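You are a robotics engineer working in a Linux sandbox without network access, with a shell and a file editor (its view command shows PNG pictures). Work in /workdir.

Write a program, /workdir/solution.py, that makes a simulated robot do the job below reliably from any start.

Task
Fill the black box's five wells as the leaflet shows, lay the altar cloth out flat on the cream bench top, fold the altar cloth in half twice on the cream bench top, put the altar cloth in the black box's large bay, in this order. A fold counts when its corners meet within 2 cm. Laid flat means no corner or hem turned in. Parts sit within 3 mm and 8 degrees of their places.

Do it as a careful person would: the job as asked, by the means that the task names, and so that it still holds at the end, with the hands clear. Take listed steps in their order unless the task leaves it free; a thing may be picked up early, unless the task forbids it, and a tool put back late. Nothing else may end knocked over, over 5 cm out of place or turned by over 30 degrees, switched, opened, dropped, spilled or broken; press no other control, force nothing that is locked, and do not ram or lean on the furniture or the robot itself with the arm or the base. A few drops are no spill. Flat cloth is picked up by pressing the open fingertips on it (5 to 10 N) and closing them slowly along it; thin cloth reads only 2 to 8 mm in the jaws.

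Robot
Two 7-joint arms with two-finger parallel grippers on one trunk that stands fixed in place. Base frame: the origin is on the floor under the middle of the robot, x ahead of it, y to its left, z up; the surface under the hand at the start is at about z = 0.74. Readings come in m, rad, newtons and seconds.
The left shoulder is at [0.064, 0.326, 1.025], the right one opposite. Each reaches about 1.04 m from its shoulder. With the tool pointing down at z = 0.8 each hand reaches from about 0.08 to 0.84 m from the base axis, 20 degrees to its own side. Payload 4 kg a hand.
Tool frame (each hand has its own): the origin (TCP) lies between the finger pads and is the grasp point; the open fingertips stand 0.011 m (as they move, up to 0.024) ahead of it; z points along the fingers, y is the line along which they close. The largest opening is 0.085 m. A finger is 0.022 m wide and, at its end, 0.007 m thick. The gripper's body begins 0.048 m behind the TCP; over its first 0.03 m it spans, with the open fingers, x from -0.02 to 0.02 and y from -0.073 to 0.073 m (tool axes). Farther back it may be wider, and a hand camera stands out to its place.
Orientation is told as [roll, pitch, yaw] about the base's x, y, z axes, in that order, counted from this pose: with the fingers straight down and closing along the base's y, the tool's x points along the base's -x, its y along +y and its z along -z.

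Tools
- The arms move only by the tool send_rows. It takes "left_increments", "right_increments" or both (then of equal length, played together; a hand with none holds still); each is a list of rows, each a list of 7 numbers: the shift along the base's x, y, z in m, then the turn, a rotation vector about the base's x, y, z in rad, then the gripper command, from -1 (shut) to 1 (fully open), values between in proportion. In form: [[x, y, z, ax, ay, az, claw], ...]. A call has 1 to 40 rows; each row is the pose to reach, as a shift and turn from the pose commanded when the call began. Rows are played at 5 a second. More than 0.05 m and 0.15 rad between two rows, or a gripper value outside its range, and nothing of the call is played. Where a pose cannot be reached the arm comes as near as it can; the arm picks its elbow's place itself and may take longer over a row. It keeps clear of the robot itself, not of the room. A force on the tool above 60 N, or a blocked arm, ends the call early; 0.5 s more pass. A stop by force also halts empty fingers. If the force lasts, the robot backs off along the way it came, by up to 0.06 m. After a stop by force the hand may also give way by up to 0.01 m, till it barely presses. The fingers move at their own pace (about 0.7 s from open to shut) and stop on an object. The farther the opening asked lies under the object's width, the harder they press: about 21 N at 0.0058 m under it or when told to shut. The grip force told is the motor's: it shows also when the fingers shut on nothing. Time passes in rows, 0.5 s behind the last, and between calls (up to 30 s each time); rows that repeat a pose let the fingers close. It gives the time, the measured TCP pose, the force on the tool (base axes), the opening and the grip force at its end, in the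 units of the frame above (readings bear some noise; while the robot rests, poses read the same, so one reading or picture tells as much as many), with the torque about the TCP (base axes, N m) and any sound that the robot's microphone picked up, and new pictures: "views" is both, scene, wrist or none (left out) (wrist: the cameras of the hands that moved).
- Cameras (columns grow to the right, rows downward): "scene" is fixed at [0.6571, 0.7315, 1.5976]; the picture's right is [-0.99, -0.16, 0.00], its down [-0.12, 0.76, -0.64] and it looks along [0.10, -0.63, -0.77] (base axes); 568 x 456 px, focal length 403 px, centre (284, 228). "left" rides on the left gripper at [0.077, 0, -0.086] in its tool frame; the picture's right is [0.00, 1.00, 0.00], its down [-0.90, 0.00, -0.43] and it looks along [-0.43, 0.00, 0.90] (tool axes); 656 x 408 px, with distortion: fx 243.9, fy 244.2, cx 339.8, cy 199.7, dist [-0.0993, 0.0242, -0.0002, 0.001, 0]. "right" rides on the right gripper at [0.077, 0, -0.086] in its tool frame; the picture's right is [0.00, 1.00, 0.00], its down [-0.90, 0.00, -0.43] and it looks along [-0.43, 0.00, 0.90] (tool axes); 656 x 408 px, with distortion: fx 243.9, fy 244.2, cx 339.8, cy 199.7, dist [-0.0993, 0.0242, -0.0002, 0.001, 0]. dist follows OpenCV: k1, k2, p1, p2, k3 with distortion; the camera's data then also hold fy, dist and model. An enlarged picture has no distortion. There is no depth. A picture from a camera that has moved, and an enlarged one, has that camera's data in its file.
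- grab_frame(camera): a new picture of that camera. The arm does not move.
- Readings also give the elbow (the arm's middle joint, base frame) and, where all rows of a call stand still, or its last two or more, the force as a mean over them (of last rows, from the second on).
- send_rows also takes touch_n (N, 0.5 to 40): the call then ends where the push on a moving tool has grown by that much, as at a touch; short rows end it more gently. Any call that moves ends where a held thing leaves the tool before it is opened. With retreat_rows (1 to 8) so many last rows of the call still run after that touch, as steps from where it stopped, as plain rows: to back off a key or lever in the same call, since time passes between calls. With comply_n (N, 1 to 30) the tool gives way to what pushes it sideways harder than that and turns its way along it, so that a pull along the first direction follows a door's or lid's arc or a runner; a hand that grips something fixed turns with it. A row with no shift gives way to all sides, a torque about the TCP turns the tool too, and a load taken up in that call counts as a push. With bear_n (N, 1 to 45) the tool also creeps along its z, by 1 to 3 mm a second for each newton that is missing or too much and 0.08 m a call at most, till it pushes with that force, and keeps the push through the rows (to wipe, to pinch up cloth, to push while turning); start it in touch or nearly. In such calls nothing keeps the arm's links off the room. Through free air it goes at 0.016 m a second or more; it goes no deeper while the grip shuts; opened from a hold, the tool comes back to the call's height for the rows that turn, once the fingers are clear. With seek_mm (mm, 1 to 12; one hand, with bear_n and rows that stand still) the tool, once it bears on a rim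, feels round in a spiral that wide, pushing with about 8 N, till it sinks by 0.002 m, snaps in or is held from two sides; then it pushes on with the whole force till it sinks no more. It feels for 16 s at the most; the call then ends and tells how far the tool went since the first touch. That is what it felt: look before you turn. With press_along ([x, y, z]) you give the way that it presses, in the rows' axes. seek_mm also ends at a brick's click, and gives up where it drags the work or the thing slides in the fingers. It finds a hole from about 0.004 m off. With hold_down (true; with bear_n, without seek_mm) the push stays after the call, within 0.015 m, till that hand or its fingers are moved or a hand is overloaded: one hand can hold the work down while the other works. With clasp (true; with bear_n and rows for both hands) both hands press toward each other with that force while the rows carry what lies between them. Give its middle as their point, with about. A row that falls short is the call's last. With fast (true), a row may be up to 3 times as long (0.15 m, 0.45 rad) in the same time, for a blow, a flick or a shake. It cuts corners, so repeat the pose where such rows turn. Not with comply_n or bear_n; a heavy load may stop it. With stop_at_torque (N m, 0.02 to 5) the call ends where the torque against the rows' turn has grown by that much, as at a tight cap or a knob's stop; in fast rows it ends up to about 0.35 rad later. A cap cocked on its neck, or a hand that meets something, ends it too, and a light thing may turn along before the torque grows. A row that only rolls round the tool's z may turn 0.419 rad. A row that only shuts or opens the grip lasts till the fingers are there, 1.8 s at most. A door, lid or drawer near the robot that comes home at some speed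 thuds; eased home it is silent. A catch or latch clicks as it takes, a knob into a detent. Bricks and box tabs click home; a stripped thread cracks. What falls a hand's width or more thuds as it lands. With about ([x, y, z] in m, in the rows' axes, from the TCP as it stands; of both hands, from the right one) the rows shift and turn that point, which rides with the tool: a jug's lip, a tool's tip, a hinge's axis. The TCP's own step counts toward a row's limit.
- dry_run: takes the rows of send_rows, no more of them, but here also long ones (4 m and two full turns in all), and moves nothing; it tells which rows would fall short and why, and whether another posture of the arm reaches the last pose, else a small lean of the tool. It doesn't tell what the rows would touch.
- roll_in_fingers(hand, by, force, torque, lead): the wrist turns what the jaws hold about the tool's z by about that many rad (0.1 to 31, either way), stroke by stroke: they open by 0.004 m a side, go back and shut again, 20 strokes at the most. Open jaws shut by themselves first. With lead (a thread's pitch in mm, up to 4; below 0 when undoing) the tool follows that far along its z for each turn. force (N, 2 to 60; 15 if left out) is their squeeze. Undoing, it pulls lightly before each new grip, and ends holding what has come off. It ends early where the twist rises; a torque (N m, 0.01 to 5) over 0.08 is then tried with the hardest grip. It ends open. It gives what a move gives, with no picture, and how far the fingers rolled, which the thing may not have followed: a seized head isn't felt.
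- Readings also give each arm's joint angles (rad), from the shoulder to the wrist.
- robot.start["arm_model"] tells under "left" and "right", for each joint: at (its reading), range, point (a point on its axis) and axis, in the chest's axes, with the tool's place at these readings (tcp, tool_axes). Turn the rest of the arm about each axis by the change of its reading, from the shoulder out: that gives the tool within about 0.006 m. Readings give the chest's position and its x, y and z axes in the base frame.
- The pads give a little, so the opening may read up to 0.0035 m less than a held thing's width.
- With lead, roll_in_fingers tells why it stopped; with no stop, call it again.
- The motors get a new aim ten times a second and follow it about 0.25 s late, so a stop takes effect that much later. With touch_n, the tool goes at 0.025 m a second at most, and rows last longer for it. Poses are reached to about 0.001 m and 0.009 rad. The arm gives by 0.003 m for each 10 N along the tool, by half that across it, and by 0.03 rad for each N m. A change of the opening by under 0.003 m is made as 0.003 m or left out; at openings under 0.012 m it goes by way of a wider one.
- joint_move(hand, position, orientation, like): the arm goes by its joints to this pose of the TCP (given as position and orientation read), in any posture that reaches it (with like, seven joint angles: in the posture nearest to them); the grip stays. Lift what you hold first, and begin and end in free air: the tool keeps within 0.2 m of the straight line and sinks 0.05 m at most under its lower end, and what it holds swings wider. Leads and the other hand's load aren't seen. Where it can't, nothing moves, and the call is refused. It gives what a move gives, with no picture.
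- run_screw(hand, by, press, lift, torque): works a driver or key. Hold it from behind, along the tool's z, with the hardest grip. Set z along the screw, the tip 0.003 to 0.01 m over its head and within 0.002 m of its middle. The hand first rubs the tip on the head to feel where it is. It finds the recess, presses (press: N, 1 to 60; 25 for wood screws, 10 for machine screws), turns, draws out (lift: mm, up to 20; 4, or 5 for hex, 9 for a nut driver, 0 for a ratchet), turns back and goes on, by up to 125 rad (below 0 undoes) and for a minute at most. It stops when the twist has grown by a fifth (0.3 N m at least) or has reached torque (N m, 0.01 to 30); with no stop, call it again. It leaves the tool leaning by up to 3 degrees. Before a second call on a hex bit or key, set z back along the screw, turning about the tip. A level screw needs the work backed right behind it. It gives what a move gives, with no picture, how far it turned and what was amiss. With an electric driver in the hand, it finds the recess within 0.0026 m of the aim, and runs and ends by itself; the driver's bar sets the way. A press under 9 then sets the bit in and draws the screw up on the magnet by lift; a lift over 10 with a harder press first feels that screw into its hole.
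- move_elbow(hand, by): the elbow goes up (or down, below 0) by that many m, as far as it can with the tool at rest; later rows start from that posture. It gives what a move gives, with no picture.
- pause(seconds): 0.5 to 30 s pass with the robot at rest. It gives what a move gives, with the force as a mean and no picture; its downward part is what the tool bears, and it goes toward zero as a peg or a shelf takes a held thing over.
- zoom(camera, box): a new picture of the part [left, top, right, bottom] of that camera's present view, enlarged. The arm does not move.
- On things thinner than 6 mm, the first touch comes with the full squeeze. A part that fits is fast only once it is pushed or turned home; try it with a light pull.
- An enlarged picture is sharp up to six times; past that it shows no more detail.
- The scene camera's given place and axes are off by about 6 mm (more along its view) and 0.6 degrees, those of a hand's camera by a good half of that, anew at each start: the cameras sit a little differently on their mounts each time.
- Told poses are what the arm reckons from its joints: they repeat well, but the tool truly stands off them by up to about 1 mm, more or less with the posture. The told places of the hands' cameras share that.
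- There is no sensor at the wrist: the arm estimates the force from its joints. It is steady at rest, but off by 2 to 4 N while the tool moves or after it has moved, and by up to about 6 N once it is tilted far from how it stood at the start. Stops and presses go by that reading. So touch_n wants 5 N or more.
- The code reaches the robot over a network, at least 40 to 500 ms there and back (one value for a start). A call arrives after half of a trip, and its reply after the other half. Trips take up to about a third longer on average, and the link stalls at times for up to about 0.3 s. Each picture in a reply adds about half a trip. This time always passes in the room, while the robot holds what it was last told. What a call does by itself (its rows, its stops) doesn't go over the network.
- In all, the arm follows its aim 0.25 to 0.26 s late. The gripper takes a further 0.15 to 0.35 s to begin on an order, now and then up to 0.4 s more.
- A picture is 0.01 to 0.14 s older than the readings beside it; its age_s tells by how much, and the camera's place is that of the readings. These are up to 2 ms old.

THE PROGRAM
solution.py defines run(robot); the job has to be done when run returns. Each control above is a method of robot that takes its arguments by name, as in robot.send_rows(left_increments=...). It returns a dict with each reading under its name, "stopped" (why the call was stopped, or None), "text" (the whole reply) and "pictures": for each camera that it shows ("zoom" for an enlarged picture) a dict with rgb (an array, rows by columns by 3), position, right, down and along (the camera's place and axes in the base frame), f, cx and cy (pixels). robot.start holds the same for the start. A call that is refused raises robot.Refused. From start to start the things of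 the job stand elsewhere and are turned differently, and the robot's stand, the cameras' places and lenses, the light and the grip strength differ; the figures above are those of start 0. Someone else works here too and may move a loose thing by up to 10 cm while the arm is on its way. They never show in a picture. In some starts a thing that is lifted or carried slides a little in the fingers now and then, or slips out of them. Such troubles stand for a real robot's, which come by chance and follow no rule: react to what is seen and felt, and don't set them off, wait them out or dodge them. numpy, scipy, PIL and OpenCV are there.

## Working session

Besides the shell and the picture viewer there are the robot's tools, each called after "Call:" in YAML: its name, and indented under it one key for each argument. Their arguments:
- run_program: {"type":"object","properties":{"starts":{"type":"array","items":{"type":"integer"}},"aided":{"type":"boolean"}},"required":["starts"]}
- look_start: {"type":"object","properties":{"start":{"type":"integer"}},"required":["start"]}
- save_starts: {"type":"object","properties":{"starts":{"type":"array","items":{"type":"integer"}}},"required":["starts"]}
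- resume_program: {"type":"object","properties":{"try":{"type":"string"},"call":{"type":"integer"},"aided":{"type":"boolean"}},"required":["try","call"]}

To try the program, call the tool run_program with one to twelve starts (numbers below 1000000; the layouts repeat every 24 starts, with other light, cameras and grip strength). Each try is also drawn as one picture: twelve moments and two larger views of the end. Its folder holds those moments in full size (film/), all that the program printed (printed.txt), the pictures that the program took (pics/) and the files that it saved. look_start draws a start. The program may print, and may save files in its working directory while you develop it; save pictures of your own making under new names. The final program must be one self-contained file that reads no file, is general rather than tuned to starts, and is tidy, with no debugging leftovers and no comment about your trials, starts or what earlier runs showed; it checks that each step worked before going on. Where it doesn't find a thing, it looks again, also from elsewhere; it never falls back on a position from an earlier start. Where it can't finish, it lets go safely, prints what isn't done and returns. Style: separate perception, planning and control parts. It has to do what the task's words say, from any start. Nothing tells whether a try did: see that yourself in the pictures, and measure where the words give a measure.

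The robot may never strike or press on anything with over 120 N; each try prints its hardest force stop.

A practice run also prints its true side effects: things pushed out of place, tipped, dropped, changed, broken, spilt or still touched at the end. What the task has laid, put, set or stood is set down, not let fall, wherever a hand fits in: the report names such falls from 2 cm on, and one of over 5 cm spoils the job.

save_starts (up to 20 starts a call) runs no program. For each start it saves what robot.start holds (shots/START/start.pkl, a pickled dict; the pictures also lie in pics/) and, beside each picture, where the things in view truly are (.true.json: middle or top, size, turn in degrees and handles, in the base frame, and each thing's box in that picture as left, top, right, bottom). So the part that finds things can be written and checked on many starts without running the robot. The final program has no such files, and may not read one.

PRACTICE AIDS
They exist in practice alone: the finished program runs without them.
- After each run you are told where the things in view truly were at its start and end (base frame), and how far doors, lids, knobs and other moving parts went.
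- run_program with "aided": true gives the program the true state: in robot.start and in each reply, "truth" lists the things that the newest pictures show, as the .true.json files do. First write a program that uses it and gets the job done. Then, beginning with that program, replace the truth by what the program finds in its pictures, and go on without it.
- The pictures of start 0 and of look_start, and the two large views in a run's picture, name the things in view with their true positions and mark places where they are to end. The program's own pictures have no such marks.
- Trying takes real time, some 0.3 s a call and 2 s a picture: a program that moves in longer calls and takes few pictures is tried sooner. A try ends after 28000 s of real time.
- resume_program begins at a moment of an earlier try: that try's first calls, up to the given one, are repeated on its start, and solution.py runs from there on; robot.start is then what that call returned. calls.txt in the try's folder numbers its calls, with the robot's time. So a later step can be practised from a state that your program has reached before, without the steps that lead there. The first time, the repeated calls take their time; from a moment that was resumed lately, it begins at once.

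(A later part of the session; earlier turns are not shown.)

View /workdir/tmp/sheet0.png

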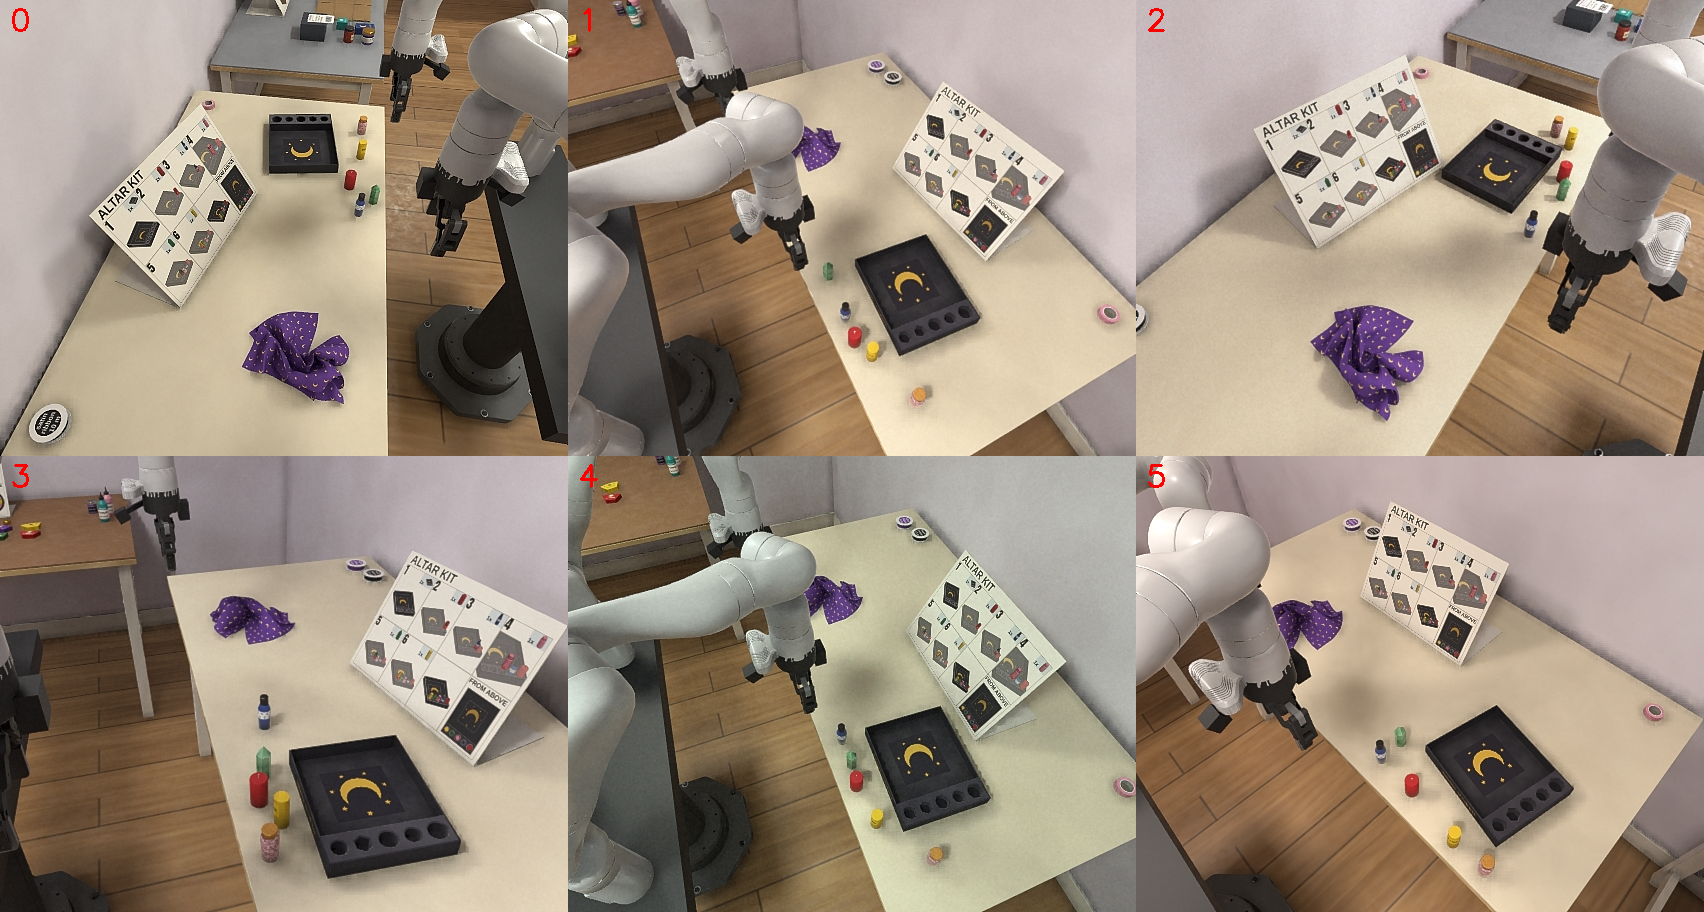

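View /workdir/tmp/sheet1.png

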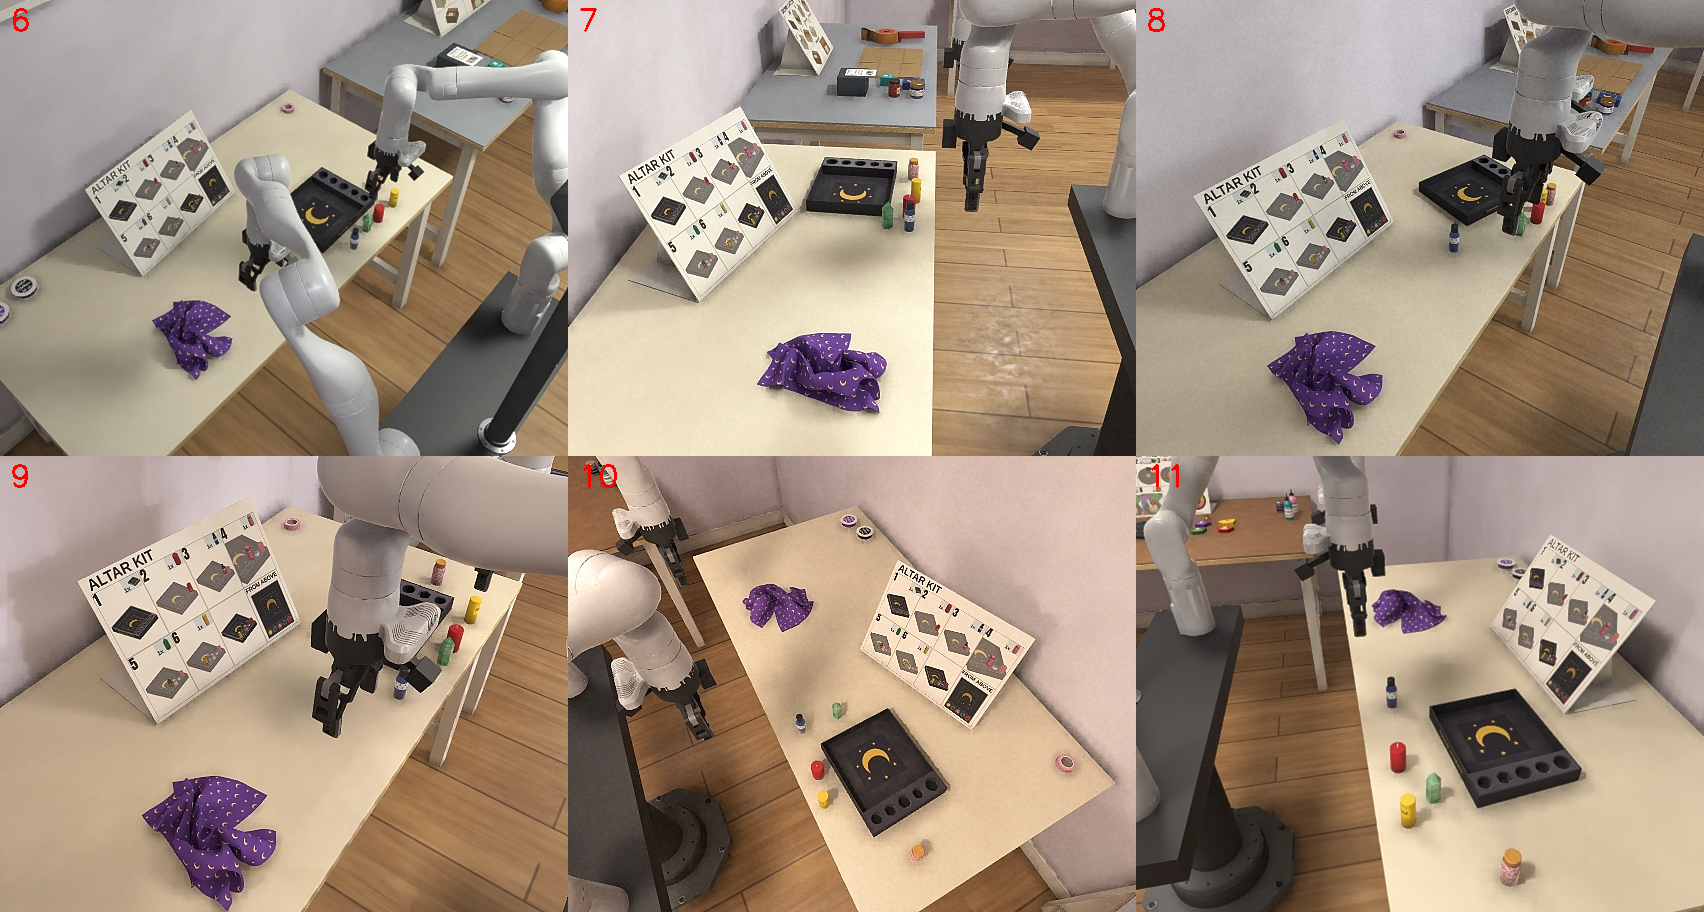

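View /workdir/tmp/sheet2.png

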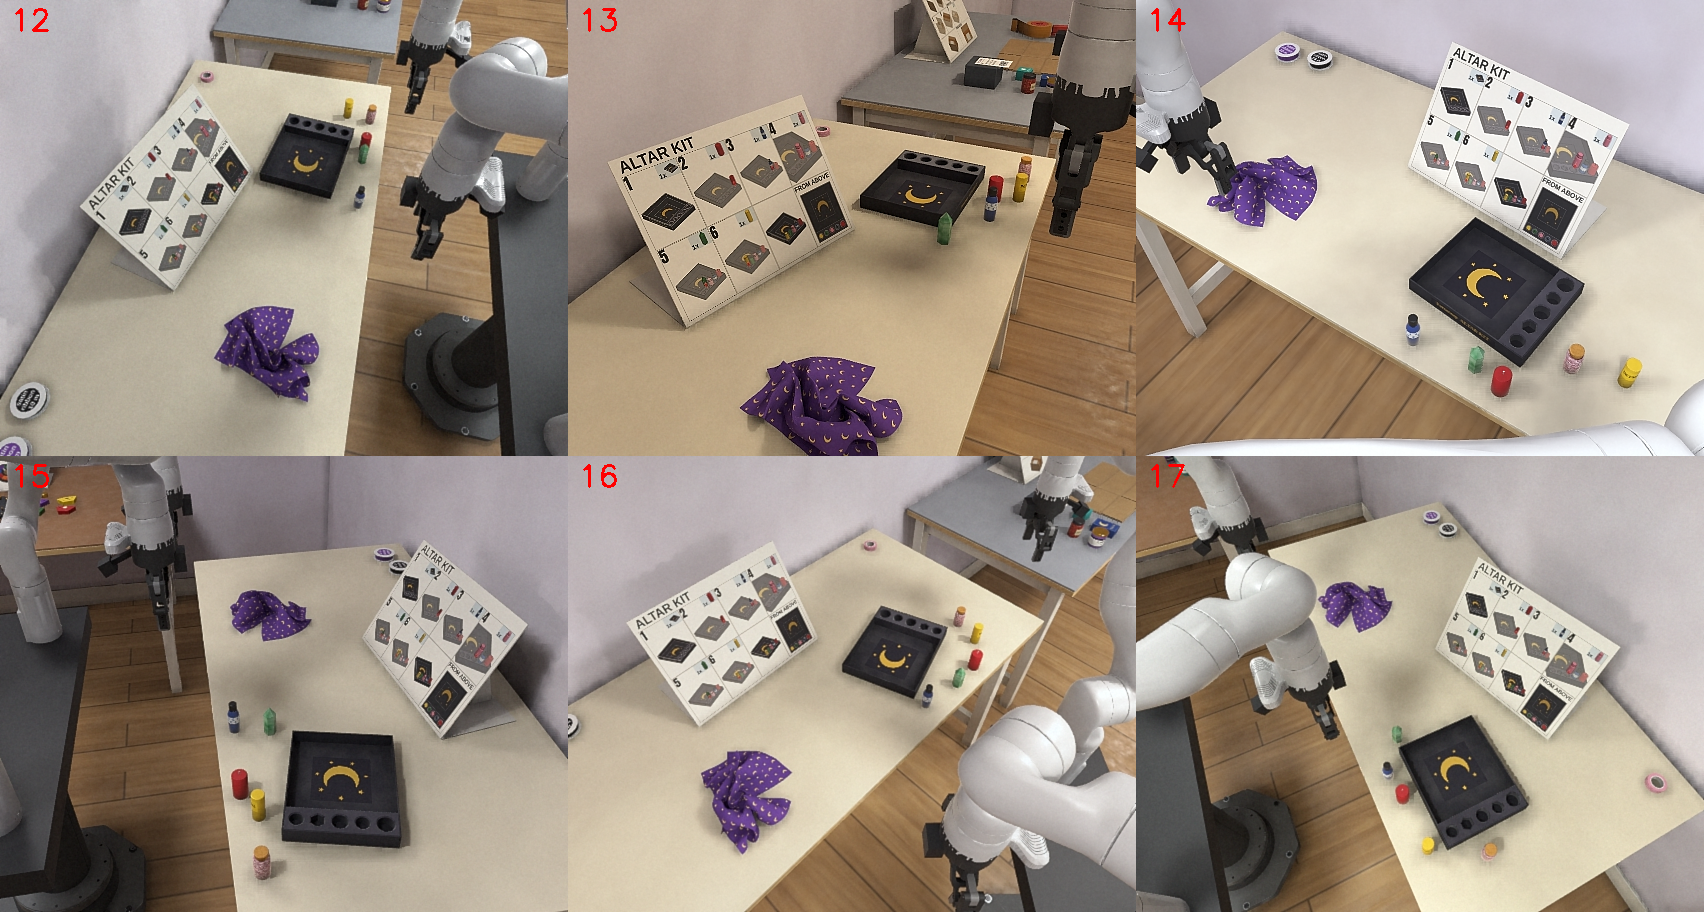

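View /workdir/tmp/sheet3.png

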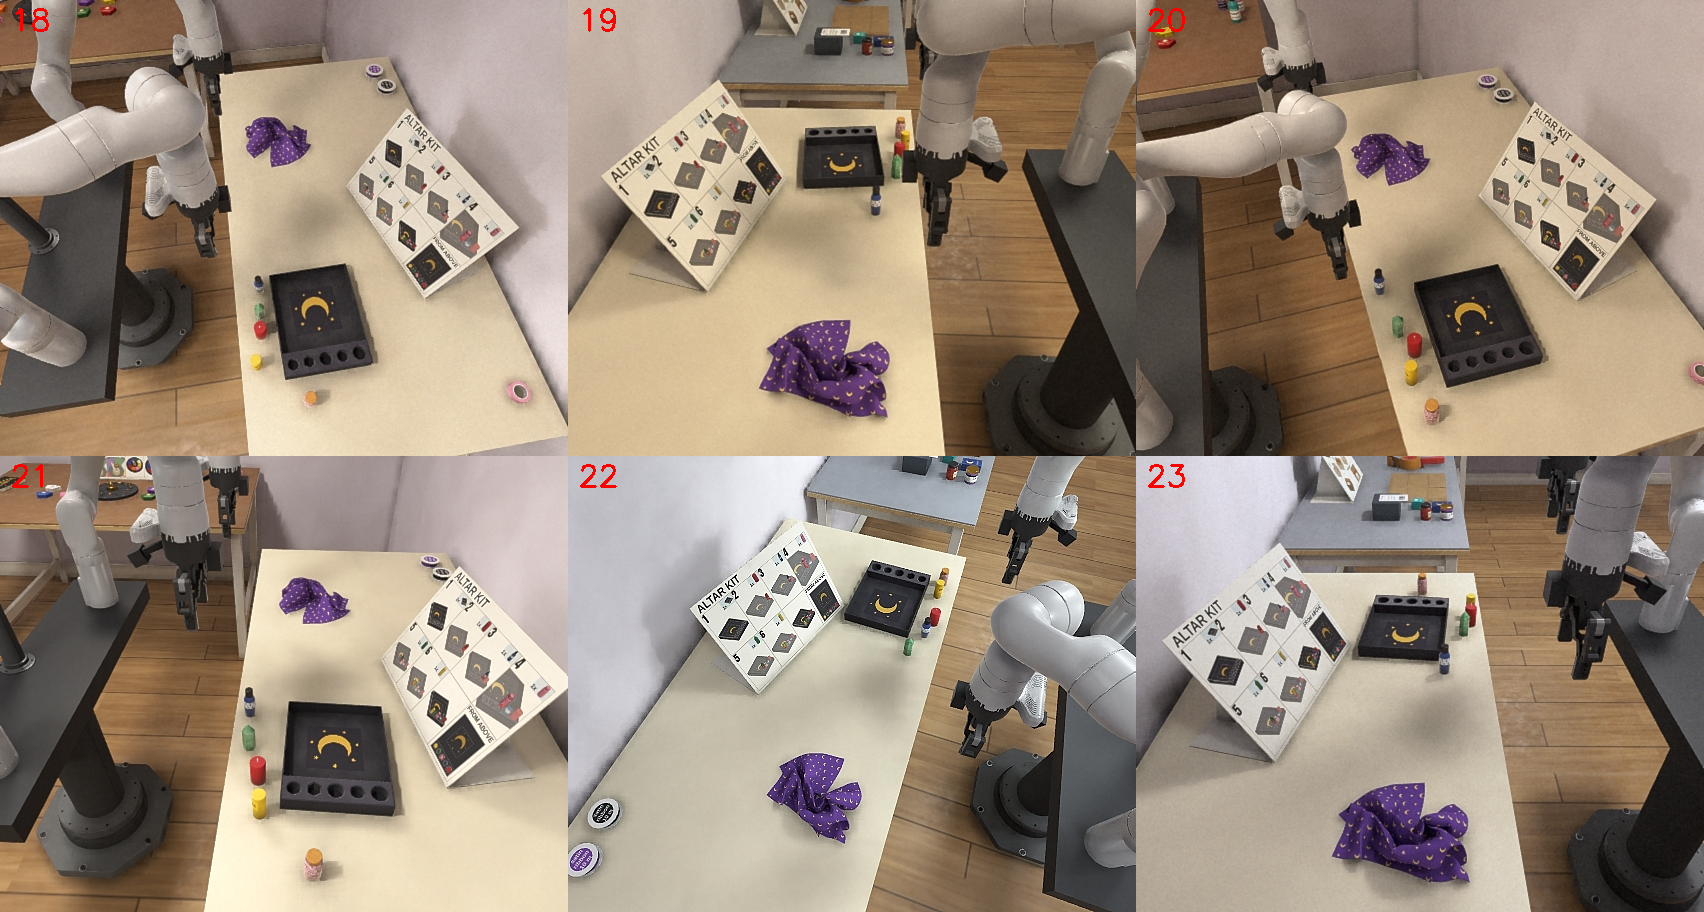

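```bash
cd /workdir; grep -A9 -E "^== 2[0-3]" tmp/all.txt | grep -E "==|box'|bench" | cut -c1-150; cat > solution.py <<'E'
import numpy as np, cv2, pickle
def run(robot):
    st=robot.start
    print([k for k in dir(robot) if not k.startswith('_')])
    print(st.get('truth'))
    for i,b in enumerate([[600-568,90,270,330],[110,130,210,230],[190,170,270,250],[170,190,250,290],[270,130,410,260]]):
        pass
    r=robot.zoom(camera='scene',box=[30,90,290,330]); print(r['text']); print({k:v for k,v in r['pictures']['zoom'].items() if k!='rgb'}, r['pictures']['zoom']['rgb'].shape)
    r=robot.zoom(camera='scene',box=[200,150,300,250])
    r=robot.zoom(camera='scene',box=[280,130,390,230])
    r=robot.zoom(camera='scene',box=[390,140,490,250])
E
```

```text
== 20 [ 0.443  -0.9508  1.8113] 552.2 [-0.0002, 0.0002, 1.0248] [0.506, 0.198, 1.047] [0.4869, -0.2413, 1.0191]
   {'name': 'altar kit box', 'centre': [0.765, -0.293, 0.757], 'size': [0.266, 0.214, 0.034], 'yaw': -91.0, 'tilt': 0, 'foot_top_z': [0.74, 0.774]}
   {'name': 'cream bench top', 'top': [0.9, 0.05, 0.74], 'size': [0.7, 1.38], 'yaw': 180.0}
   {'name': "black box's large bay", 'top': [0.765, -0.267, 0.744], 'size': [0.204, 0.204], 'yaw': 179.0}
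== 21 [ 0.665  -0.8778  1.4705] 433.9 [-0.0, 0.0001, 1.0249] [0.4998, 0.2135, 1.0351] [0.4979, -0.2186, 1.0576]
   {'name': 'altar kit box', 'centre': [0.765, -0.282, 0.757], 'size': [0.266, 0.214, 0.034], 'yaw': -92.0, 'tilt': 0, 'foot_top_z': [0.74, 0.774]}
   {'name': 'cream bench top', 'top': [0.9, 0.05, 0.74], 'size': [0.7, 1.38], 'yaw': 180.0}
   {'name': "black box's large bay", 'top': [0.766, -0.256, 0.744], 'size': [0.204, 0.204], 'yaw': 178.0}
== 22 [0.5599 0.6704 1.6932] 387.4 [0.0002, 0.0, 1.0249] [0.4525, 0.3005, 1.0385] [0.4465, -0.1104, 1.0898]
   {'name': 'altar kit box', 'centre': [0.749, -0.249, 0.757], 'size': [0.266, 0.214, 0.034], 'yaw': -92.0, 'tilt': 0, 'foot_top_z': [0.74, 0.774]}
   {'name': 'cream bench top', 'top': [0.9, 0.15, 0.74], 'size': [0.7, 1.38], 'yaw': 180.0}
   {'name': "black box's large bay", 'top': [0.75, -0.223, 0.744], 'size': [0.204, 0.204], 'yaw': 178.0}
== 23 [0.6982 0.795  1.4405] 474.0 [0.0001, 0.0, 1.0248] [0.4859, 0.2433, 1.0501] [0.4302, -0.162, 1.0937]
   {'name': 'altar kit box', 'centre': [0.749, -0.297, 0.757], 'size': [0.266, 0.214, 0.034], 'yaw': -95.0, 'tilt': 0, 'foot_top_z': [0.74, 0.774]}
   {'name': 'cream bench top', 'top': [0.9, 0.05, 0.74], 'size': [0.7, 1.38], 'yaw': 180.0}
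   {'name': "black box's large bay", 'top': [0.751, -0.271, 0.744], 'size': [0.204, 0.204], 'yaw': 175.0}
```

Call:
run_program:
  starts: [13]
  aided: true

```text
start 13: the program ran to its end; ended at 1 s after 4 calls; force stops 0; side effects: none; picture: runs/003_start13/film.png
truly, at the start (base frame, m): altar kit box middle [0.752, -0.389, 0.757], turned -93.0 degrees; votive candle middle [0.594, -0.416, 0.769], turned -94.0 degrees; moon oil bottle middle [0.585, -0.331, 0.779], turned -83.0 degrees; rose salt jar middle [0.548, -0.54, 0.771], turned -105.0 degrees; jade point middle [0.651, -0.203, 0.776], turned -63.0 degrees; incense tube middle [0.542, -0.44, 0.772], turned -104.0 degrees; altar cloth middle [0.677, 0.299, 0.761], its own corners [[0.578, 0.373, 0.742], [0.596, 0.225, 0.741], [0.648, 0.178, 0.741], [0.799, 0.33, 0.741]], 33% lying open; cream bench top top [0.85, 0.0, 0.74], turned 180.0 degrees; black box's large bay top [0.753, -0.363, 0.744], turned 177.0 degrees
truly, at the end (base frame, m): altar kit box middle [0.752, -0.389, 0.757], turned -93.0 degrees; votive candle middle [0.594, -0.416, 0.769], turned -94.0 degrees; moon oil bottle middle [0.585, -0.331, 0.779], turned -83.0 degrees; rose salt jar middle [0.548, -0.54, 0.771], turned -105.0 degrees; jade point middle [0.651, -0.203, 0.776], turned -63.0 degrees; incense tube middle [0.542, -0.44, 0.772], turned -104.0 degrees; altar cloth middle [0.677, 0.299, 0.761], its own corners [[0.578, 0.373, 0.742], [0.596, 0.225, 0.741], [0.648, 0.178, 0.741], [0.799, 0.33, 0.741]], 33% lying open; cream bench top top [0.85, 0.0, 0.74], turned 180.0 degrees; black box's large bay top [0.753, -0.363, 0.744], turned 177.0 degrees
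['Refused', 'start']
[{'name': 'altar kit box', 'centre': [0.752, -0.389, 0.757], 'size': [0.266, 0.214, 0.034], 'yaw': -93.0, 'tilt': 0, 'foot_top_z': [0.74, 0.774]}, {'name': 'votive candle', 'centre': [0.594, -0.416, 0.769], 'size': [0.032, 0.032, 0.058], 'yaw': -94.0, 'tilt': 0, 'foot_top_z': [0.74, 0.798]}, {'name': 'moon oil bottle', 'centre': [0.585, -0.331, 0.779], 'size': [0.026, 0.026, 0.078], 'yaw': -83.0, 'tilt': 0, 'foot_top_z': [0.74, 0.818]}, {'name': 'rose salt jar', 'centre': [0.548, -0.54, 0.771], 'size': [0.03, 0.03, 0.062], 'yaw': -105.0, 'tilt': 0, 'foot_top_z': [0.74, 0.802]}, {'name': 'jade point', 'centre': [0.651, -0.203, 0.776], 'size': [0.024, 0.028, 0.072], 'yaw': -63.0, 'tilt': 0, 'foot_top_z': [0.74, 0.812]}, {'name': 'incense tube', 'centre': [0.542, -0.44, 0.772], 'size': [0.026, 0.026, 0.065], 'yaw': -104.0, 'tilt': 0, 'foot_top_z': [0.74, 0.805]}, {'name': 'altar cloth', 'centre': [0.677, 0.299, 0.761], 'corners': [[0.596, 0.225, 0.741], [0.775, 0.223, 0.741], [0.799, 0.33, 0.741], [0.578, 0.373, 0.742]], 'top_z': 0.812, 'own_corners': [[0.578, 0.373, 0.742], [0.596, 0.225, 0.741], [0.648, 0.178, 0.741], [0.799, 0.33, 0.741]], 'lies_open': 0.33}, {'name': 'cream bench top', 'top': [0.85, 0.0, 0.74], 'size': [0.7, 1.38], 'yaw': 180.0}, {'name': "black box's large bay", 'top': [0.753, -0.363, 0.744], 'size': [0.204, 0.204], 'yaw': 177.0}]
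1.90 times; it has an f, cx and cy of its own
{'position': array([0.4165, 0.7714, 1.4049]), 'right': array([-0.9159, -0.4013,  0.    ]), 'down': array([-0.2177,  0.4967, -0.8402]), 'along': array([ 0.3372, -0.7695, -0.5423]), 'f': 1094.0, 'cx': 519.6, 'cy': 262.2, 'age_s': 0.036} (456, 568, 3)
```

```bash
cd /workdir; ls -R runs/003_start13; cat runs/003_start13/calls.txt; python3 -c "
import cv2,glob,numpy as np
f=sorted(glob.glob('runs/003_start13/pics/*zoom*.png'));print(f)
im=[cv2.imread(x) for x in f]
cv2.imwrite('tmp/a.png',np.vstack([np.hstack(im[:2]),np.hstack(im[2:4])]))"
```

```text
runs/003_start13:
calls.txt
film
film.png
pics
printed.txt
solution.py

runs/003_start13/film:
00_0s.png
01_0s.png
02_0s.png
03_0s.png
04_0s.png
05_0s.png
06_1s.png
07_1s.png
08_1s.png
09_1s.png
10_1s.png
11_1s.png

runs/003_start13/pics:
000_left.json
000_left.png
000_right.json
000_right.png
000_scene.json
000_scene.png
001_zoom.json
001_zoom.png
002_zoom.json
002_zoom.png
003_zoom.json
003_zoom.png
004_zoom.json
004_zoom.png
1 0.1 s zoom
2 0.4 s zoom
3 0.6 s zoom
4 0.9 s zoom
['runs/003_start13/pics/001_zoom.png', 'runs/003_start13/pics/002_zoom.png', 'runs/003_start13/pics/003_zoom.png', 'runs/003_start13/pics/004_zoom.png']
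```

View /workdir/tmp/a.png

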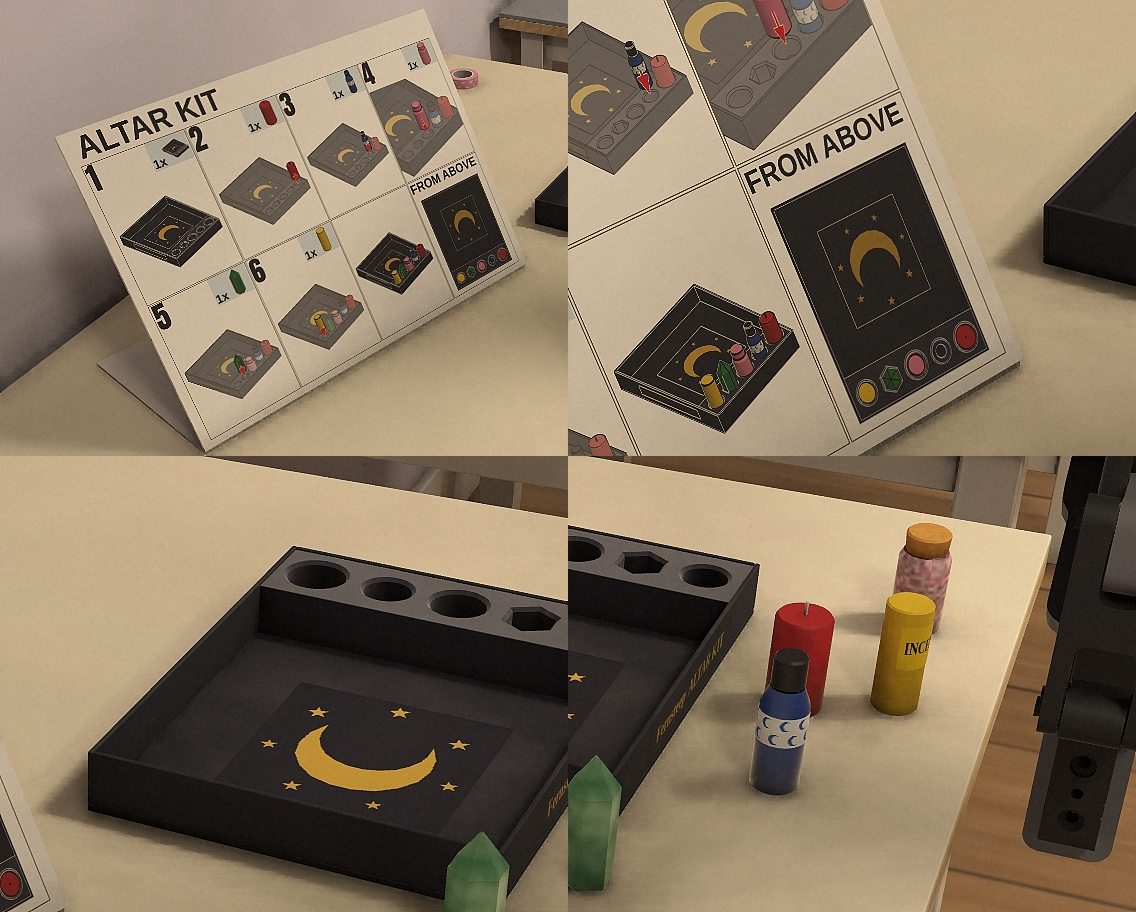

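```bash
cd /workdir; cat > dev/x0.py <<'E'
import numpy as np, cv2, pickle, time
from scipy.spatial.transform import Rotation as Rot
R0=np.diag([-1.,1,-1])
def rot(v): return Rot.from_rotvec(v).as_matrix()
def tool(yaw=0,lean=0,head=0):
    "yaw about z; then lean so that the fingers point toward heading head"
    return rot(lean*np.array([np.sin(head),-np.cos(head),0]))@rot([0,0,yaw])@R0
class X:
    def __init__(s,robot):
        s.r=robot; s.last=robot.start; s.g={h:robot.start[h+'_opening']/0.0425-1 for h in('left','right')}
        s.g={h:(1 if v>0.95 else -1 if v<-0.7 else v) for h,v in s.g.items()}
        s.n=0
    def pose(s,h):
        return np.array(s.last[h+'_position']),Rot.from_euler('xyz',s.last[h+'_orientation']).as_matrix()@R0
    def rows(s,h,way,n=None,v=0.04,w=0.12):
        p0,R_0=s.pose(h); out=[]; p,R,g=p0,R_0,s.g[h]
        for wp in way:
            p1=p if wp[0] is None else np.array(wp[0],float); R1=R if len(wp)<2 or wp[1] is None else wp[1]; g1=g if len(wp)<3 or wp[2] is None else wp[2]
            rv=Rot.from_matrix(R1@R.T).as_rotvec()
            k=wp[3] if len(wp)>3 else max(1,int(np.ceil(max(np.linalg.norm(p1-p)/v,np.linalg.norm(rv)/w))))
            for i in range(1,k+1):
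                t=i/k
                out.append(list(p+(p1-p)*t-p0)+list(Rot.from_matrix(rot(rv*t)@R@R_0.T).as_rotvec())+[g+(g1-g)*t])
            p,R,g=p1,R1,g1
        return out
    def go(s,left=None,right=None,v=0.04,w=0.12,say=True,**kw):
        a={}
        if left: a['left']=s.rows('left',left,v=v,w=w)
        if right: a['right']=s.rows('right',right,v=v,w=w)
        n=max(len(r) for r in a.values())
        for h in a:
            a[h]+= [a[h][-1]]*(n-len(a[h])); s.g[h]=a[h][-1][6]
        t=time.time()
        s.last=s.r.send_rows(**{h+'_increments':[[float(x) for x in r] for r in a[h]] for h in a},**kw); s.n+=1
        if say: s.say(list(a))
        return s.last
    def say(s,hs):
        L=s.last
        print('#%d t=%.1f'%(s.n,L['time_s']),'stop:',L['stopped'],*['| %s p%s o%s F%s op%.4f ff%.0f'%(h[0],L[h+'_position'],L[h+'_orientation'],L[h+'_contact_force'],L[h+'_opening'],L[h+'_finger_force']) for h in hs])
    def pic(s,c):
        r=s.r.grab_frame(camera=c); s.n+=1
        if 'truth' in r: s.truth={t['name']:t for t in r['truth']}
        return r['pictures'][c]
    def zoom(s,c,b):
        r=s.r.zoom(camera=c,box=b); s.n+=1
        return r['pictures']['zoom']
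    def cloth(s):
        s.pic('scene'); t=s.truth.get('altar cloth'); print('   cloth',t and {k:t[k] for k in t if k in('own_corners','lies_open','top_z')}); return t and np.array(t['own_corners'])
E
cat > dev/e1.py <<'E'
def run(robot):
    x=X(robot); T={t['name']:t for t in robot.start['truth']}
    c=np.array(T['altar cloth']['centre']); b=np.array(T['altar kit box']['centre'])
    r=x.go(left=[([c[0]-0.05,c[1],0.95],tool(0))],right=[([b[0]-0.03,b[1]-0.1,0.86],tool(0))],views='wrist')
    print(r['text']); print(r.keys())
    x.zoom('left',[200,40,480,240])
    x.zoom('right',[240,40,440,300])
    for lean in (0,0.3,0.6):
        for xx in (0.8,0.85,0.9,0.95):
            rows=x.rows('right',[([xx,-0.4,0.8],tool(0,lean,0))])
            print(lean,xx,robot.dry_run(right_increments=[[float(a) for a in q] for q in rows]))
E
cat dev/x0.py dev/e1.py > solution.py
```

```text
(no output)
```

Call:
run_program:
  starts: [9]
  aided: true

```text
start 9: the program ran to its end; ended at 6 s after 15 calls; force stops 0; side effects: none; picture: runs/004_start9/film.png
truly, at the start (base frame, m): altar kit box middle [0.701, -0.363, 0.757], turned -89.0 degrees; votive candle middle [0.539, -0.362, 0.769], turned -97.0 degrees; moon oil bottle middle [0.569, -0.167, 0.779], turned -83.0 degrees; rose salt jar middle [0.67, -0.577, 0.771], turned -113.0 degrees; jade point middle [0.536, -0.31, 0.776], turned -61.0 degrees; incense tube middle [0.542, -0.476, 0.772], turned -73.0 degrees; altar cloth middle [0.677, 0.299, 0.761], its own corners [[0.578, 0.373, 0.742], [0.596, 0.225, 0.741], [0.648, 0.178, 0.741], [0.799, 0.33, 0.741]], 33% lying open; cream bench top top [0.85, 0.0, 0.74], turned 180.0 degrees; black box's large bay top [0.701, -0.337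, 0.744], turned -179.0 degrees
truly, at the end (base frame, m): altar kit box middle [0.701, -0.363, 0.757], turned -89.0 degrees; votive candle middle [0.539, -0.362, 0.769], turned -97.0 degrees; moon oil bottle middle [0.569, -0.167, 0.779], turned -83.0 degrees; rose salt jar middle [0.67, -0.577, 0.771], turned -113.0 degrees; jade point middle [0.536, -0.31, 0.776], turned -61.0 degrees; incense tube middle [0.542, -0.476, 0.772], turned -73.0 degrees; altar cloth middle [0.677, 0.299, 0.761], its own corners [[0.578, 0.373, 0.742], [0.596, 0.225, 0.741], [0.648, 0.178, 0.741], [0.799, 0.33, 0.741]], 33% lying open; cream bench top top [0.85, 0.0, 0.74], turned 180.0 degrees; black box's large bay top [0.701, -0.337, 0.744], turned -179.0 degrees
, 0.078], 'yaw': -83.0, 'tilt': 0, 'foot_top_z': [0.74, 0.818]}, {'name': 'rose salt jar', 'centre': [0.67, -0.577, 0.771], 'size': [0.03, 0.03, 0.062], 'yaw': -113.0, 'tilt': 0, 'foot_top_z': [0.74, 0.802]}, {'name': 'jade point', 'centre': [0.536, -0.31, 0.776], 'size': [0.024, 0.028, 0.072], 'yaw': -61.0, 'tilt': 0, 'foot_top_z': [0.74, 0.812]}, {'name': 'incense tube', 'centre': [0.542, -0.476, 0.772], 'size': [0.026, 0.026, 0.065], 'yaw': -73.0, 'tilt': 0, 'foot_top_z': [0.74, 0.805]}, {'name': 'altar cloth', 'centre': [0.677, 0.299, 0.761], 'corners': [[0.596, 0.225, 0.741], [0.775, 0.223, 0.741], [0.799, 0.33, 0.741], [0.578, 0.373, 0.742]], 'top_z': 0.812, 'own_corners': [[0.578, 0.373, 0.742], [0.596, 0.225, 0.741], [0.648, 0.178, 0.741], [0.799, 0.33, 0.741]], 'lies_open': 0.33}, {'name': 'cream bench top', 'top': [0.85, 0.0, 0.74], 'size': [0.7, 1.38], 'yaw': 180.0}, {'name': "black box's large bay", 'top': [0.701, -0.337, 0.744], 'size': [0.204, 0.204], 'yaw': -179.0}], 'pictures': {}}
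0.6 0.95 {'stopped': None, 'text': 'every row is in reach', 'every row is in reach': '', 'truth': [{'name': 'altar kit box', 'centre': [0.701, -0.363, 0.757], 'size': [0.266, 0.214, 0.034], 'yaw': -89.0, 'tilt': 0, 'foot_top_z': [0.74, 0.774]}, {'name': 'votive candle', 'centre': [0.539, -0.362, 0.769], 'size': [0.032, 0.032, 0.058], 'yaw': -97.0, 'tilt': 0, 'foot_top_z': [0.74, 0.798]}, {'name': 'moon oil bottle', 'centre': [0.569, -0.167, 0.779], 'size': [0.026, 0.026, 0.078], 'yaw': -83.0, 'tilt': 0, 'foot_top_z': [0.74, 0.818]}, {'name': 'rose salt jar', 'centre': [0.67, -0.577, 0.771], 'size': [0.03, 0.03, 0.062], 'yaw': -113.0, 'tilt': 0, 'foot_top_z': [0.74, 0.802]}, {'name': 'jade point', 'centre': [0.536, -0.31, 0.776], 'size': [0.024, 0.028, 0.072], 'yaw': -61.0, 'tilt': 0, 'foot_top_z': [0.74, 0.812]}, {'name': 'incense tube', 'centre': [0.542, -0.476, 0.772], 'size': [0.026, 0.026, 0.065], 'yaw': -73.0, 'tilt': 0, 'foot_top_z': [0.74, 0.805]}, {'name': 'altar cloth', 'centre': [0.677, 0.299, 0.761], 'corners': [[0.596, 0.225, 0.741], [0.775, 0.223, 0.741], [0.799, 0.33, 0.741], [0.578, 0.373, 0.742]], 'top_z': 0.812, 'own_corners': [[0.578, 0.373, 0.742], [0.596, 0.225, 0.741], [0.648, 0.178, 0.741], [0.799, 0.33, 0.741]], 'lies_open': 0.33}, {'name': 'cream bench top', 'top': [0.85, 0.0, 0.74], 'size': [0.7, 1.38], 'yaw': 180.0}, {'name': "black box's large bay", 'top': [0.701, -0.337, 0.744], 'size': [0.204, 0.204], 'yaw': -179.0}], 'pictures': {}}
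```

```bash
cd /workdir; ls runs; cat > dev/mont.py <<'E'
import sys,cv2,glob,numpy as np,os
# mont.py run cols scale pattern...
run=sorted(glob.glob('runs/%s*'%sys.argv[1]))[-1] if sys.argv[1]!='last' else sorted(glob.glob('runs/*'))[-1]
cols=int(sys.argv[2]); sc=float(sys.argv[3])
fs=[]
for p in sys.argv[4:]: fs+=sorted(glob.glob(run+'/'+p+'.png'))
ims=[]
for f in fs:
    im=cv2.resize(cv2.imread(f),None,fx=sc,fy=sc,interpolation=cv2.INTER_AREA if sc<1 else cv2.INTER_CUBIC); cv2.putText(im,os.path.basename(f)[:-4],(3,14),0,0.45,(0,0,255),1); ims.append(im)
H=max(i.shape[0] for i in ims);W=max(i.shape[1] for i in ims)
rows=(len(ims)+cols-1)//cols
out=np.zeros((rows*H,cols*W,3),np.uint8)
for k,i in enumerate(ims): out[k//cols*H:k//cols*H+i.shape[0],k%cols*W:k%cols*W+i.shape[1]]=i
cv2.imwrite('tmp/a.png',out); print(run,len(fs),out.shape)
E
python3 dev/mont.py last 2 1 'pics/00[1-3]*'
```

```text
003_start13
004_start9
runs/004_start9 4 (824, 1312, 3)
```

View /workdir/tmp/a.png

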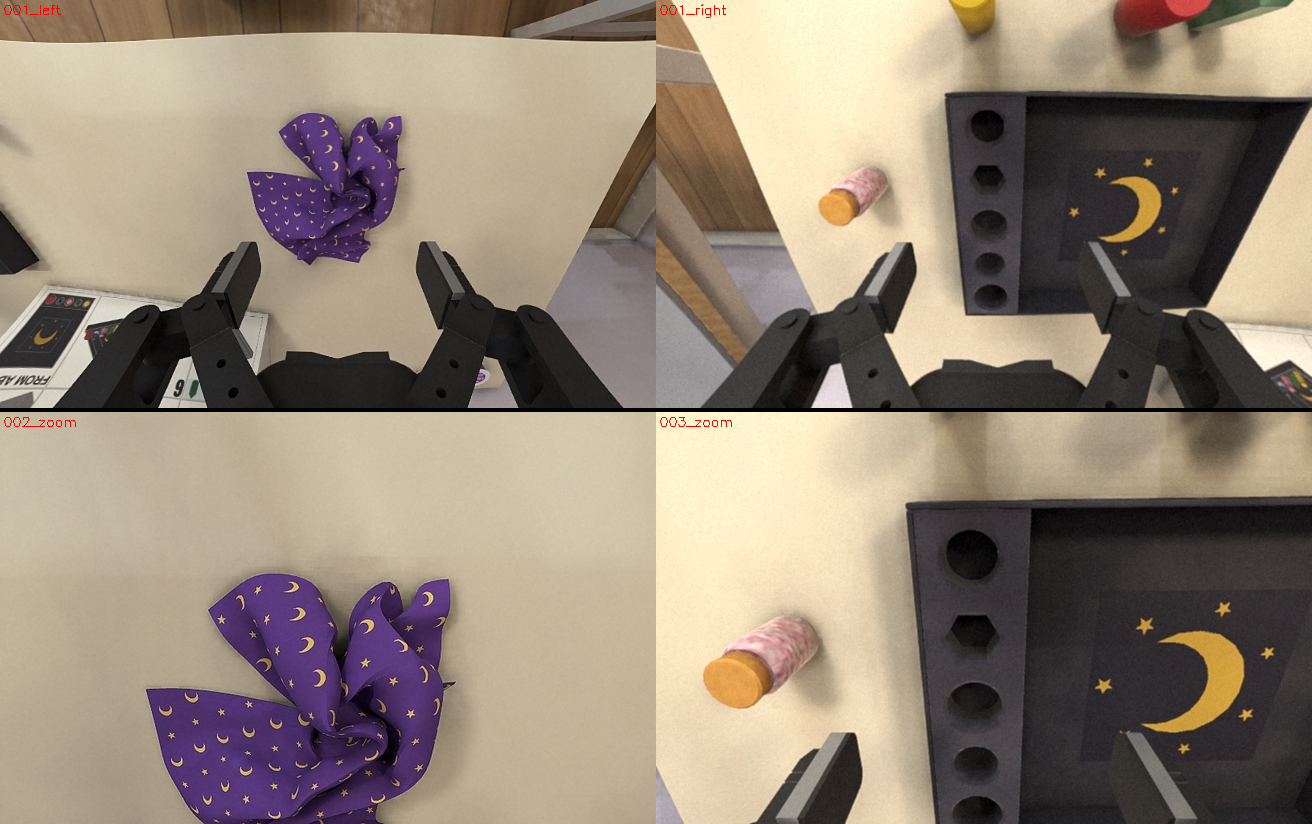

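```bash
cd /workdir; sed -e "s/'truth'.*//" runs/004_start9/printed.txt | cut -c1-600; cat runs/004_start9/calls.txt | head -4
```

```text
#1 t=2.6 stop: None | l p[0.6269, 0.2993, 0.9503] o[0.0, 0.0, 0.0] F[-1.2, -0.5, -0.5] op0.0853 ff0 | r p[0.6713, -0.463, 0.8594] o[0.0, 0.0, -0.002] F[0.8, 0.1, -1.2] op0.0853 ff0
time_s: 2.6
left_position: [0.6269, 0.2993, 0.9503]
left_orientation: [0.0, 0.0, 0.0]
left_contact_force: [-1.2, -0.5, -0.5]
left_moment: [0.01, -0.19, -0.02]
left_opening: 0.0853
left_finger_force: 0.1
left_joint angles: [-0.22, 0.756, -0.565, 1.162, 0.389, 1.326, 2.831]
left_elbow: [0.338, 0.399, 1.333]
right_position: [0.6713, -0.463, 0.8594]
right_orientation: [0.0, 0.0, -0.002]
right_contact_force: [0.8, 0.1, -1.2]
right_moment: [0.01, 0.22, 0.02]
right_opening: 0.0853
right_finger_force: 0.0
right_joint angles: [-0.56, 1.093, -0.956, 1.005, 0.831, 1.384, 2.923]
right_elbow: [0.3699, -0.534, 1.2232]
left joints allow a turn about the tool's z of: [0.524, -6.283]
right joints allow a turn about the tool's z of: [6.283, -0.175]
chest position: [-0.0001, 0.0, 1.0249]
chest axes: [[1.0, 0.0, 0.0], [0.0, 1.0, 0.0], [0.0, 0.0, 1.0]]
dict_keys(['stopped', 'text', 'time_s', 'left_position', 'left_orientation', 'left_contact_force', 'left_moment', 'left_opening', 'left_finger_force', 'left_joint angles', 'left_elbow', 'right_position', 'right_orientation', 'right_contact_force', 'right_moment', 'right_opening', 'right_finger_force', 'right_joint angles', 'right_elbow', "left joints allow a turn about the tool's z of", "right joints allow a turn about the tool's z of", 'chest position', 'chest axes', 
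0 0.8 {'stopped': None, 'text': 'right hand would fall short: row 4 (row 4: joint 7 at its end (1 is at the shoulder); short by 0.034 m and 0.0 rad; no clear posture reaches the last pose from here; it does with the tool turned by [0.0, -0.262, 0.0] rad about the base axes)', 'right hand would fall short': 'row 4 (row 4: joint 7 at its end (1 is at the shoulder); short by 0.034 m and 0.0 rad; no clear posture reaches the last pose from here; it does with the tool turned by [0.0, -0.262, 0.0] rad about the base axes)', 
0 0.85 {'stopped': None, 'text': 'right hand would fall short: row 3, 4, 5 (row 3: joint 7 at its end (1 is at the shoulder); short by 0.011 m and 0.0 rad; no clear posture reaches the last pose from here; it does with the tool turned by [0.0, -0.524, 0.0] rad about the base axes)', 'right hand would fall short': 'row 3, 4, 5 (row 3: joint 7 at its end (1 is at the shoulder); short by 0.011 m and 0.0 rad; no clear posture reaches the last pose from here; it does with the tool turned by [0.0, -0.524, 0.0] rad about the base axes)', 
0 0.9 {'stopped': None, 'text': 'right hand would fall short: row 3, 4, 5, 6, 7 (row 3: joint 7 at its end (1 is at the shoulder); short by 0.008 m and 0.0 rad; no clear posture reaches the last pose from here)', 'right hand would fall short': 'row 3, 4, 5, 6, 7 (row 3: joint 7 at its end (1 is at the shoulder); short by 0.008 m and 0.0 rad; no clear posture reaches the last pose from here)', 
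0 0.95 {'stopped': None, 'text': 'right hand would fall short: row 3, 4, 5, 6, 7, 8 (row 3: joint 7 at its end (1 is at the shoulder); short by 0.014 m and 0.0 rad; no clear posture reaches the last pose from here)', 'right hand would fall short': 'row 3, 4, 5, 6, 7, 8 (row 3: joint 7 at its end (1 is at the shoulder); short by 0.014 m and 0.0 rad; no clear posture reaches the last pose from here)', 
0.3 0.8 {'stopped': None, 'text': 'every row is in reach', 'every row is in reach': '', 
0.3 0.85 {'stopped': None, 'text': 'every row is in reach', 'every row is in reach': '', 
0.3 0.9 {'stopped': None, 'text': 'right hand would fall short: row 6, 7 (row 6: joint 7 at its end (1 is at the shoulder); short by 0.021 m and 0.017 rad; no clear posture reaches the last pose from here; it does with the tool turned by [0.0, -0.262, 0.0] rad about the base axes)', 'right hand would fall short': 'row 6, 7 (row 6: joint 7 at its end (1 is at the shoulder); short by 0.021 m and 0.017 rad; no clear posture reaches the last pose from here; it does with the tool turned by [0.0, -0.262, 0.0] rad about the base axes)', 
0.3 0.95 {'stopped': None, 'text': 'right hand would fall short: row 5, 6, 7, 8 (row 5: joint 7 at its end (1 is at the shoulder); short by 0.026 m and 0.017 rad; no clear posture reaches the last pose from here; it does with the tool turned by [0.0, -0.524, 0.0] rad about the base axes)', 'right hand would fall short': 'row 5, 6, 7, 8 (row 5: joint 7 at its end (1 is at the shoulder); short by 0.026 m and 0.017 rad; no clear posture reaches the last pose from here; it does with the tool turned by [0.0, -0.524, 0.0] rad about the base axes)', 
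0.6 0.8 {'stopped': None, 'text': 'every row is in reach', 'every row is in reach': '', 
0.6 0.85 {'stopped': None, 'text': 'every row is in reach', 'every row is in reach': '', 
0.6 0.9 {'stopped': None, 'text': 'every row is in reach', 'every row is in reach': '', 
0.6 0.95 {'stopped': None, 'text': 'every row is in reach', 'every row is in reach': '', 
1 2.6 s send_rows
2 3.0 s zoom
3 3.3 s zoom
4 3.6 s dry_run
```

```bash
cd /workdir; cat >> dev/x0.py <<'E'
PI=np.pi
def G(w): return w/0.0425-1
def flip(x):
    x.go(left=[(None,tool(1.5)),(None,tool(PI))],right=[(None,tool(-1.5)),(None,tool(PI))],w=0.14,say=False)
def pinch(x,h,p,R,w=0.03,f=7,n=8):
    x.go(**{h:[([p[0],p[1],0.80],R,G(w)),([p[0],p[1],0.775],)]},say=False)
    x.go(**{h:[([p[0],p[1],0.745],None,None,6)]},touch_n=5)
    x.go(**{h:[(None,None,None,1),(None,None,-1,n),(None,None,None,2)]},bear_n=f)
E
cat > dev/e2.py <<'E'
def run(robot):
    x=X(robot); T={t['name']:t for t in robot.start['truth']}
    c=np.array(T['altar cloth']['own_corners'])
    flip(x)
    t=time.time()
    pinch(x,'left',c[0]+[0.02,-0.012,0],tool(PI),0.03)
    x.pic('left')
    x.go(left=[([c[0,0]+0.02,c[0,1],0.79],)],views='both')
    x.go(left=[([c[0,0]+0.02,c[0,1]+0.06,0.79],)],views='both')
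    c=x.cloth()
    pinch(x,'right',c[1]+[0.005,0.02,0],tool(PI+0.8,0.35,PI+0.8),0.03)
    x.pic('right')
    x.go(right=[([c[1,0],c[1,1],0.79],)],views='both')
    x.go(left=[([0.62,0.43,1.15],tool(PI))],right=[([0.62,0.15,1.15],tool(PI))],views='both')
    x.cloth()
E
cat dev/x0.py dev/e2.py > solution.py; python3 - <<'E'
import pickle,numpy as np
st=pickle.load(open('shots/0/start.pkl','rb')); p=st['pictures']['scene']
def bp(u,v,z):
    d=p['along']+p['right']*(u-p['cx'])/p['f']+p['down']*(v-p['cy'])/p['f']
    return p['position']+d*(z-p['position'][2])/d[2]
for uv in [(181,307),(257,203),(116,283),(48,422),(208,104)]: print(bp(*uv,0.74)-[0.85,0.1,0])
E
```

```text
[0.12354388 0.20234091 0.74      ]
[ 0.01201519 -0.16125382  0.74      ]
[0.30502401 0.16297421 0.74      ]
[0.30255962 0.4888279  0.74      ]
[ 0.29462305 -0.63402542  0.74      ]
```

```bash
cd /workdir; sed -i 's/tool(PI+0.8,0.35,PI+0.8)/tool(PI+0.8,0.35,0.8)/' dev/e2.py; cat dev/x0.py dev/e2.py > solution.py
```

```text
(no output)
```

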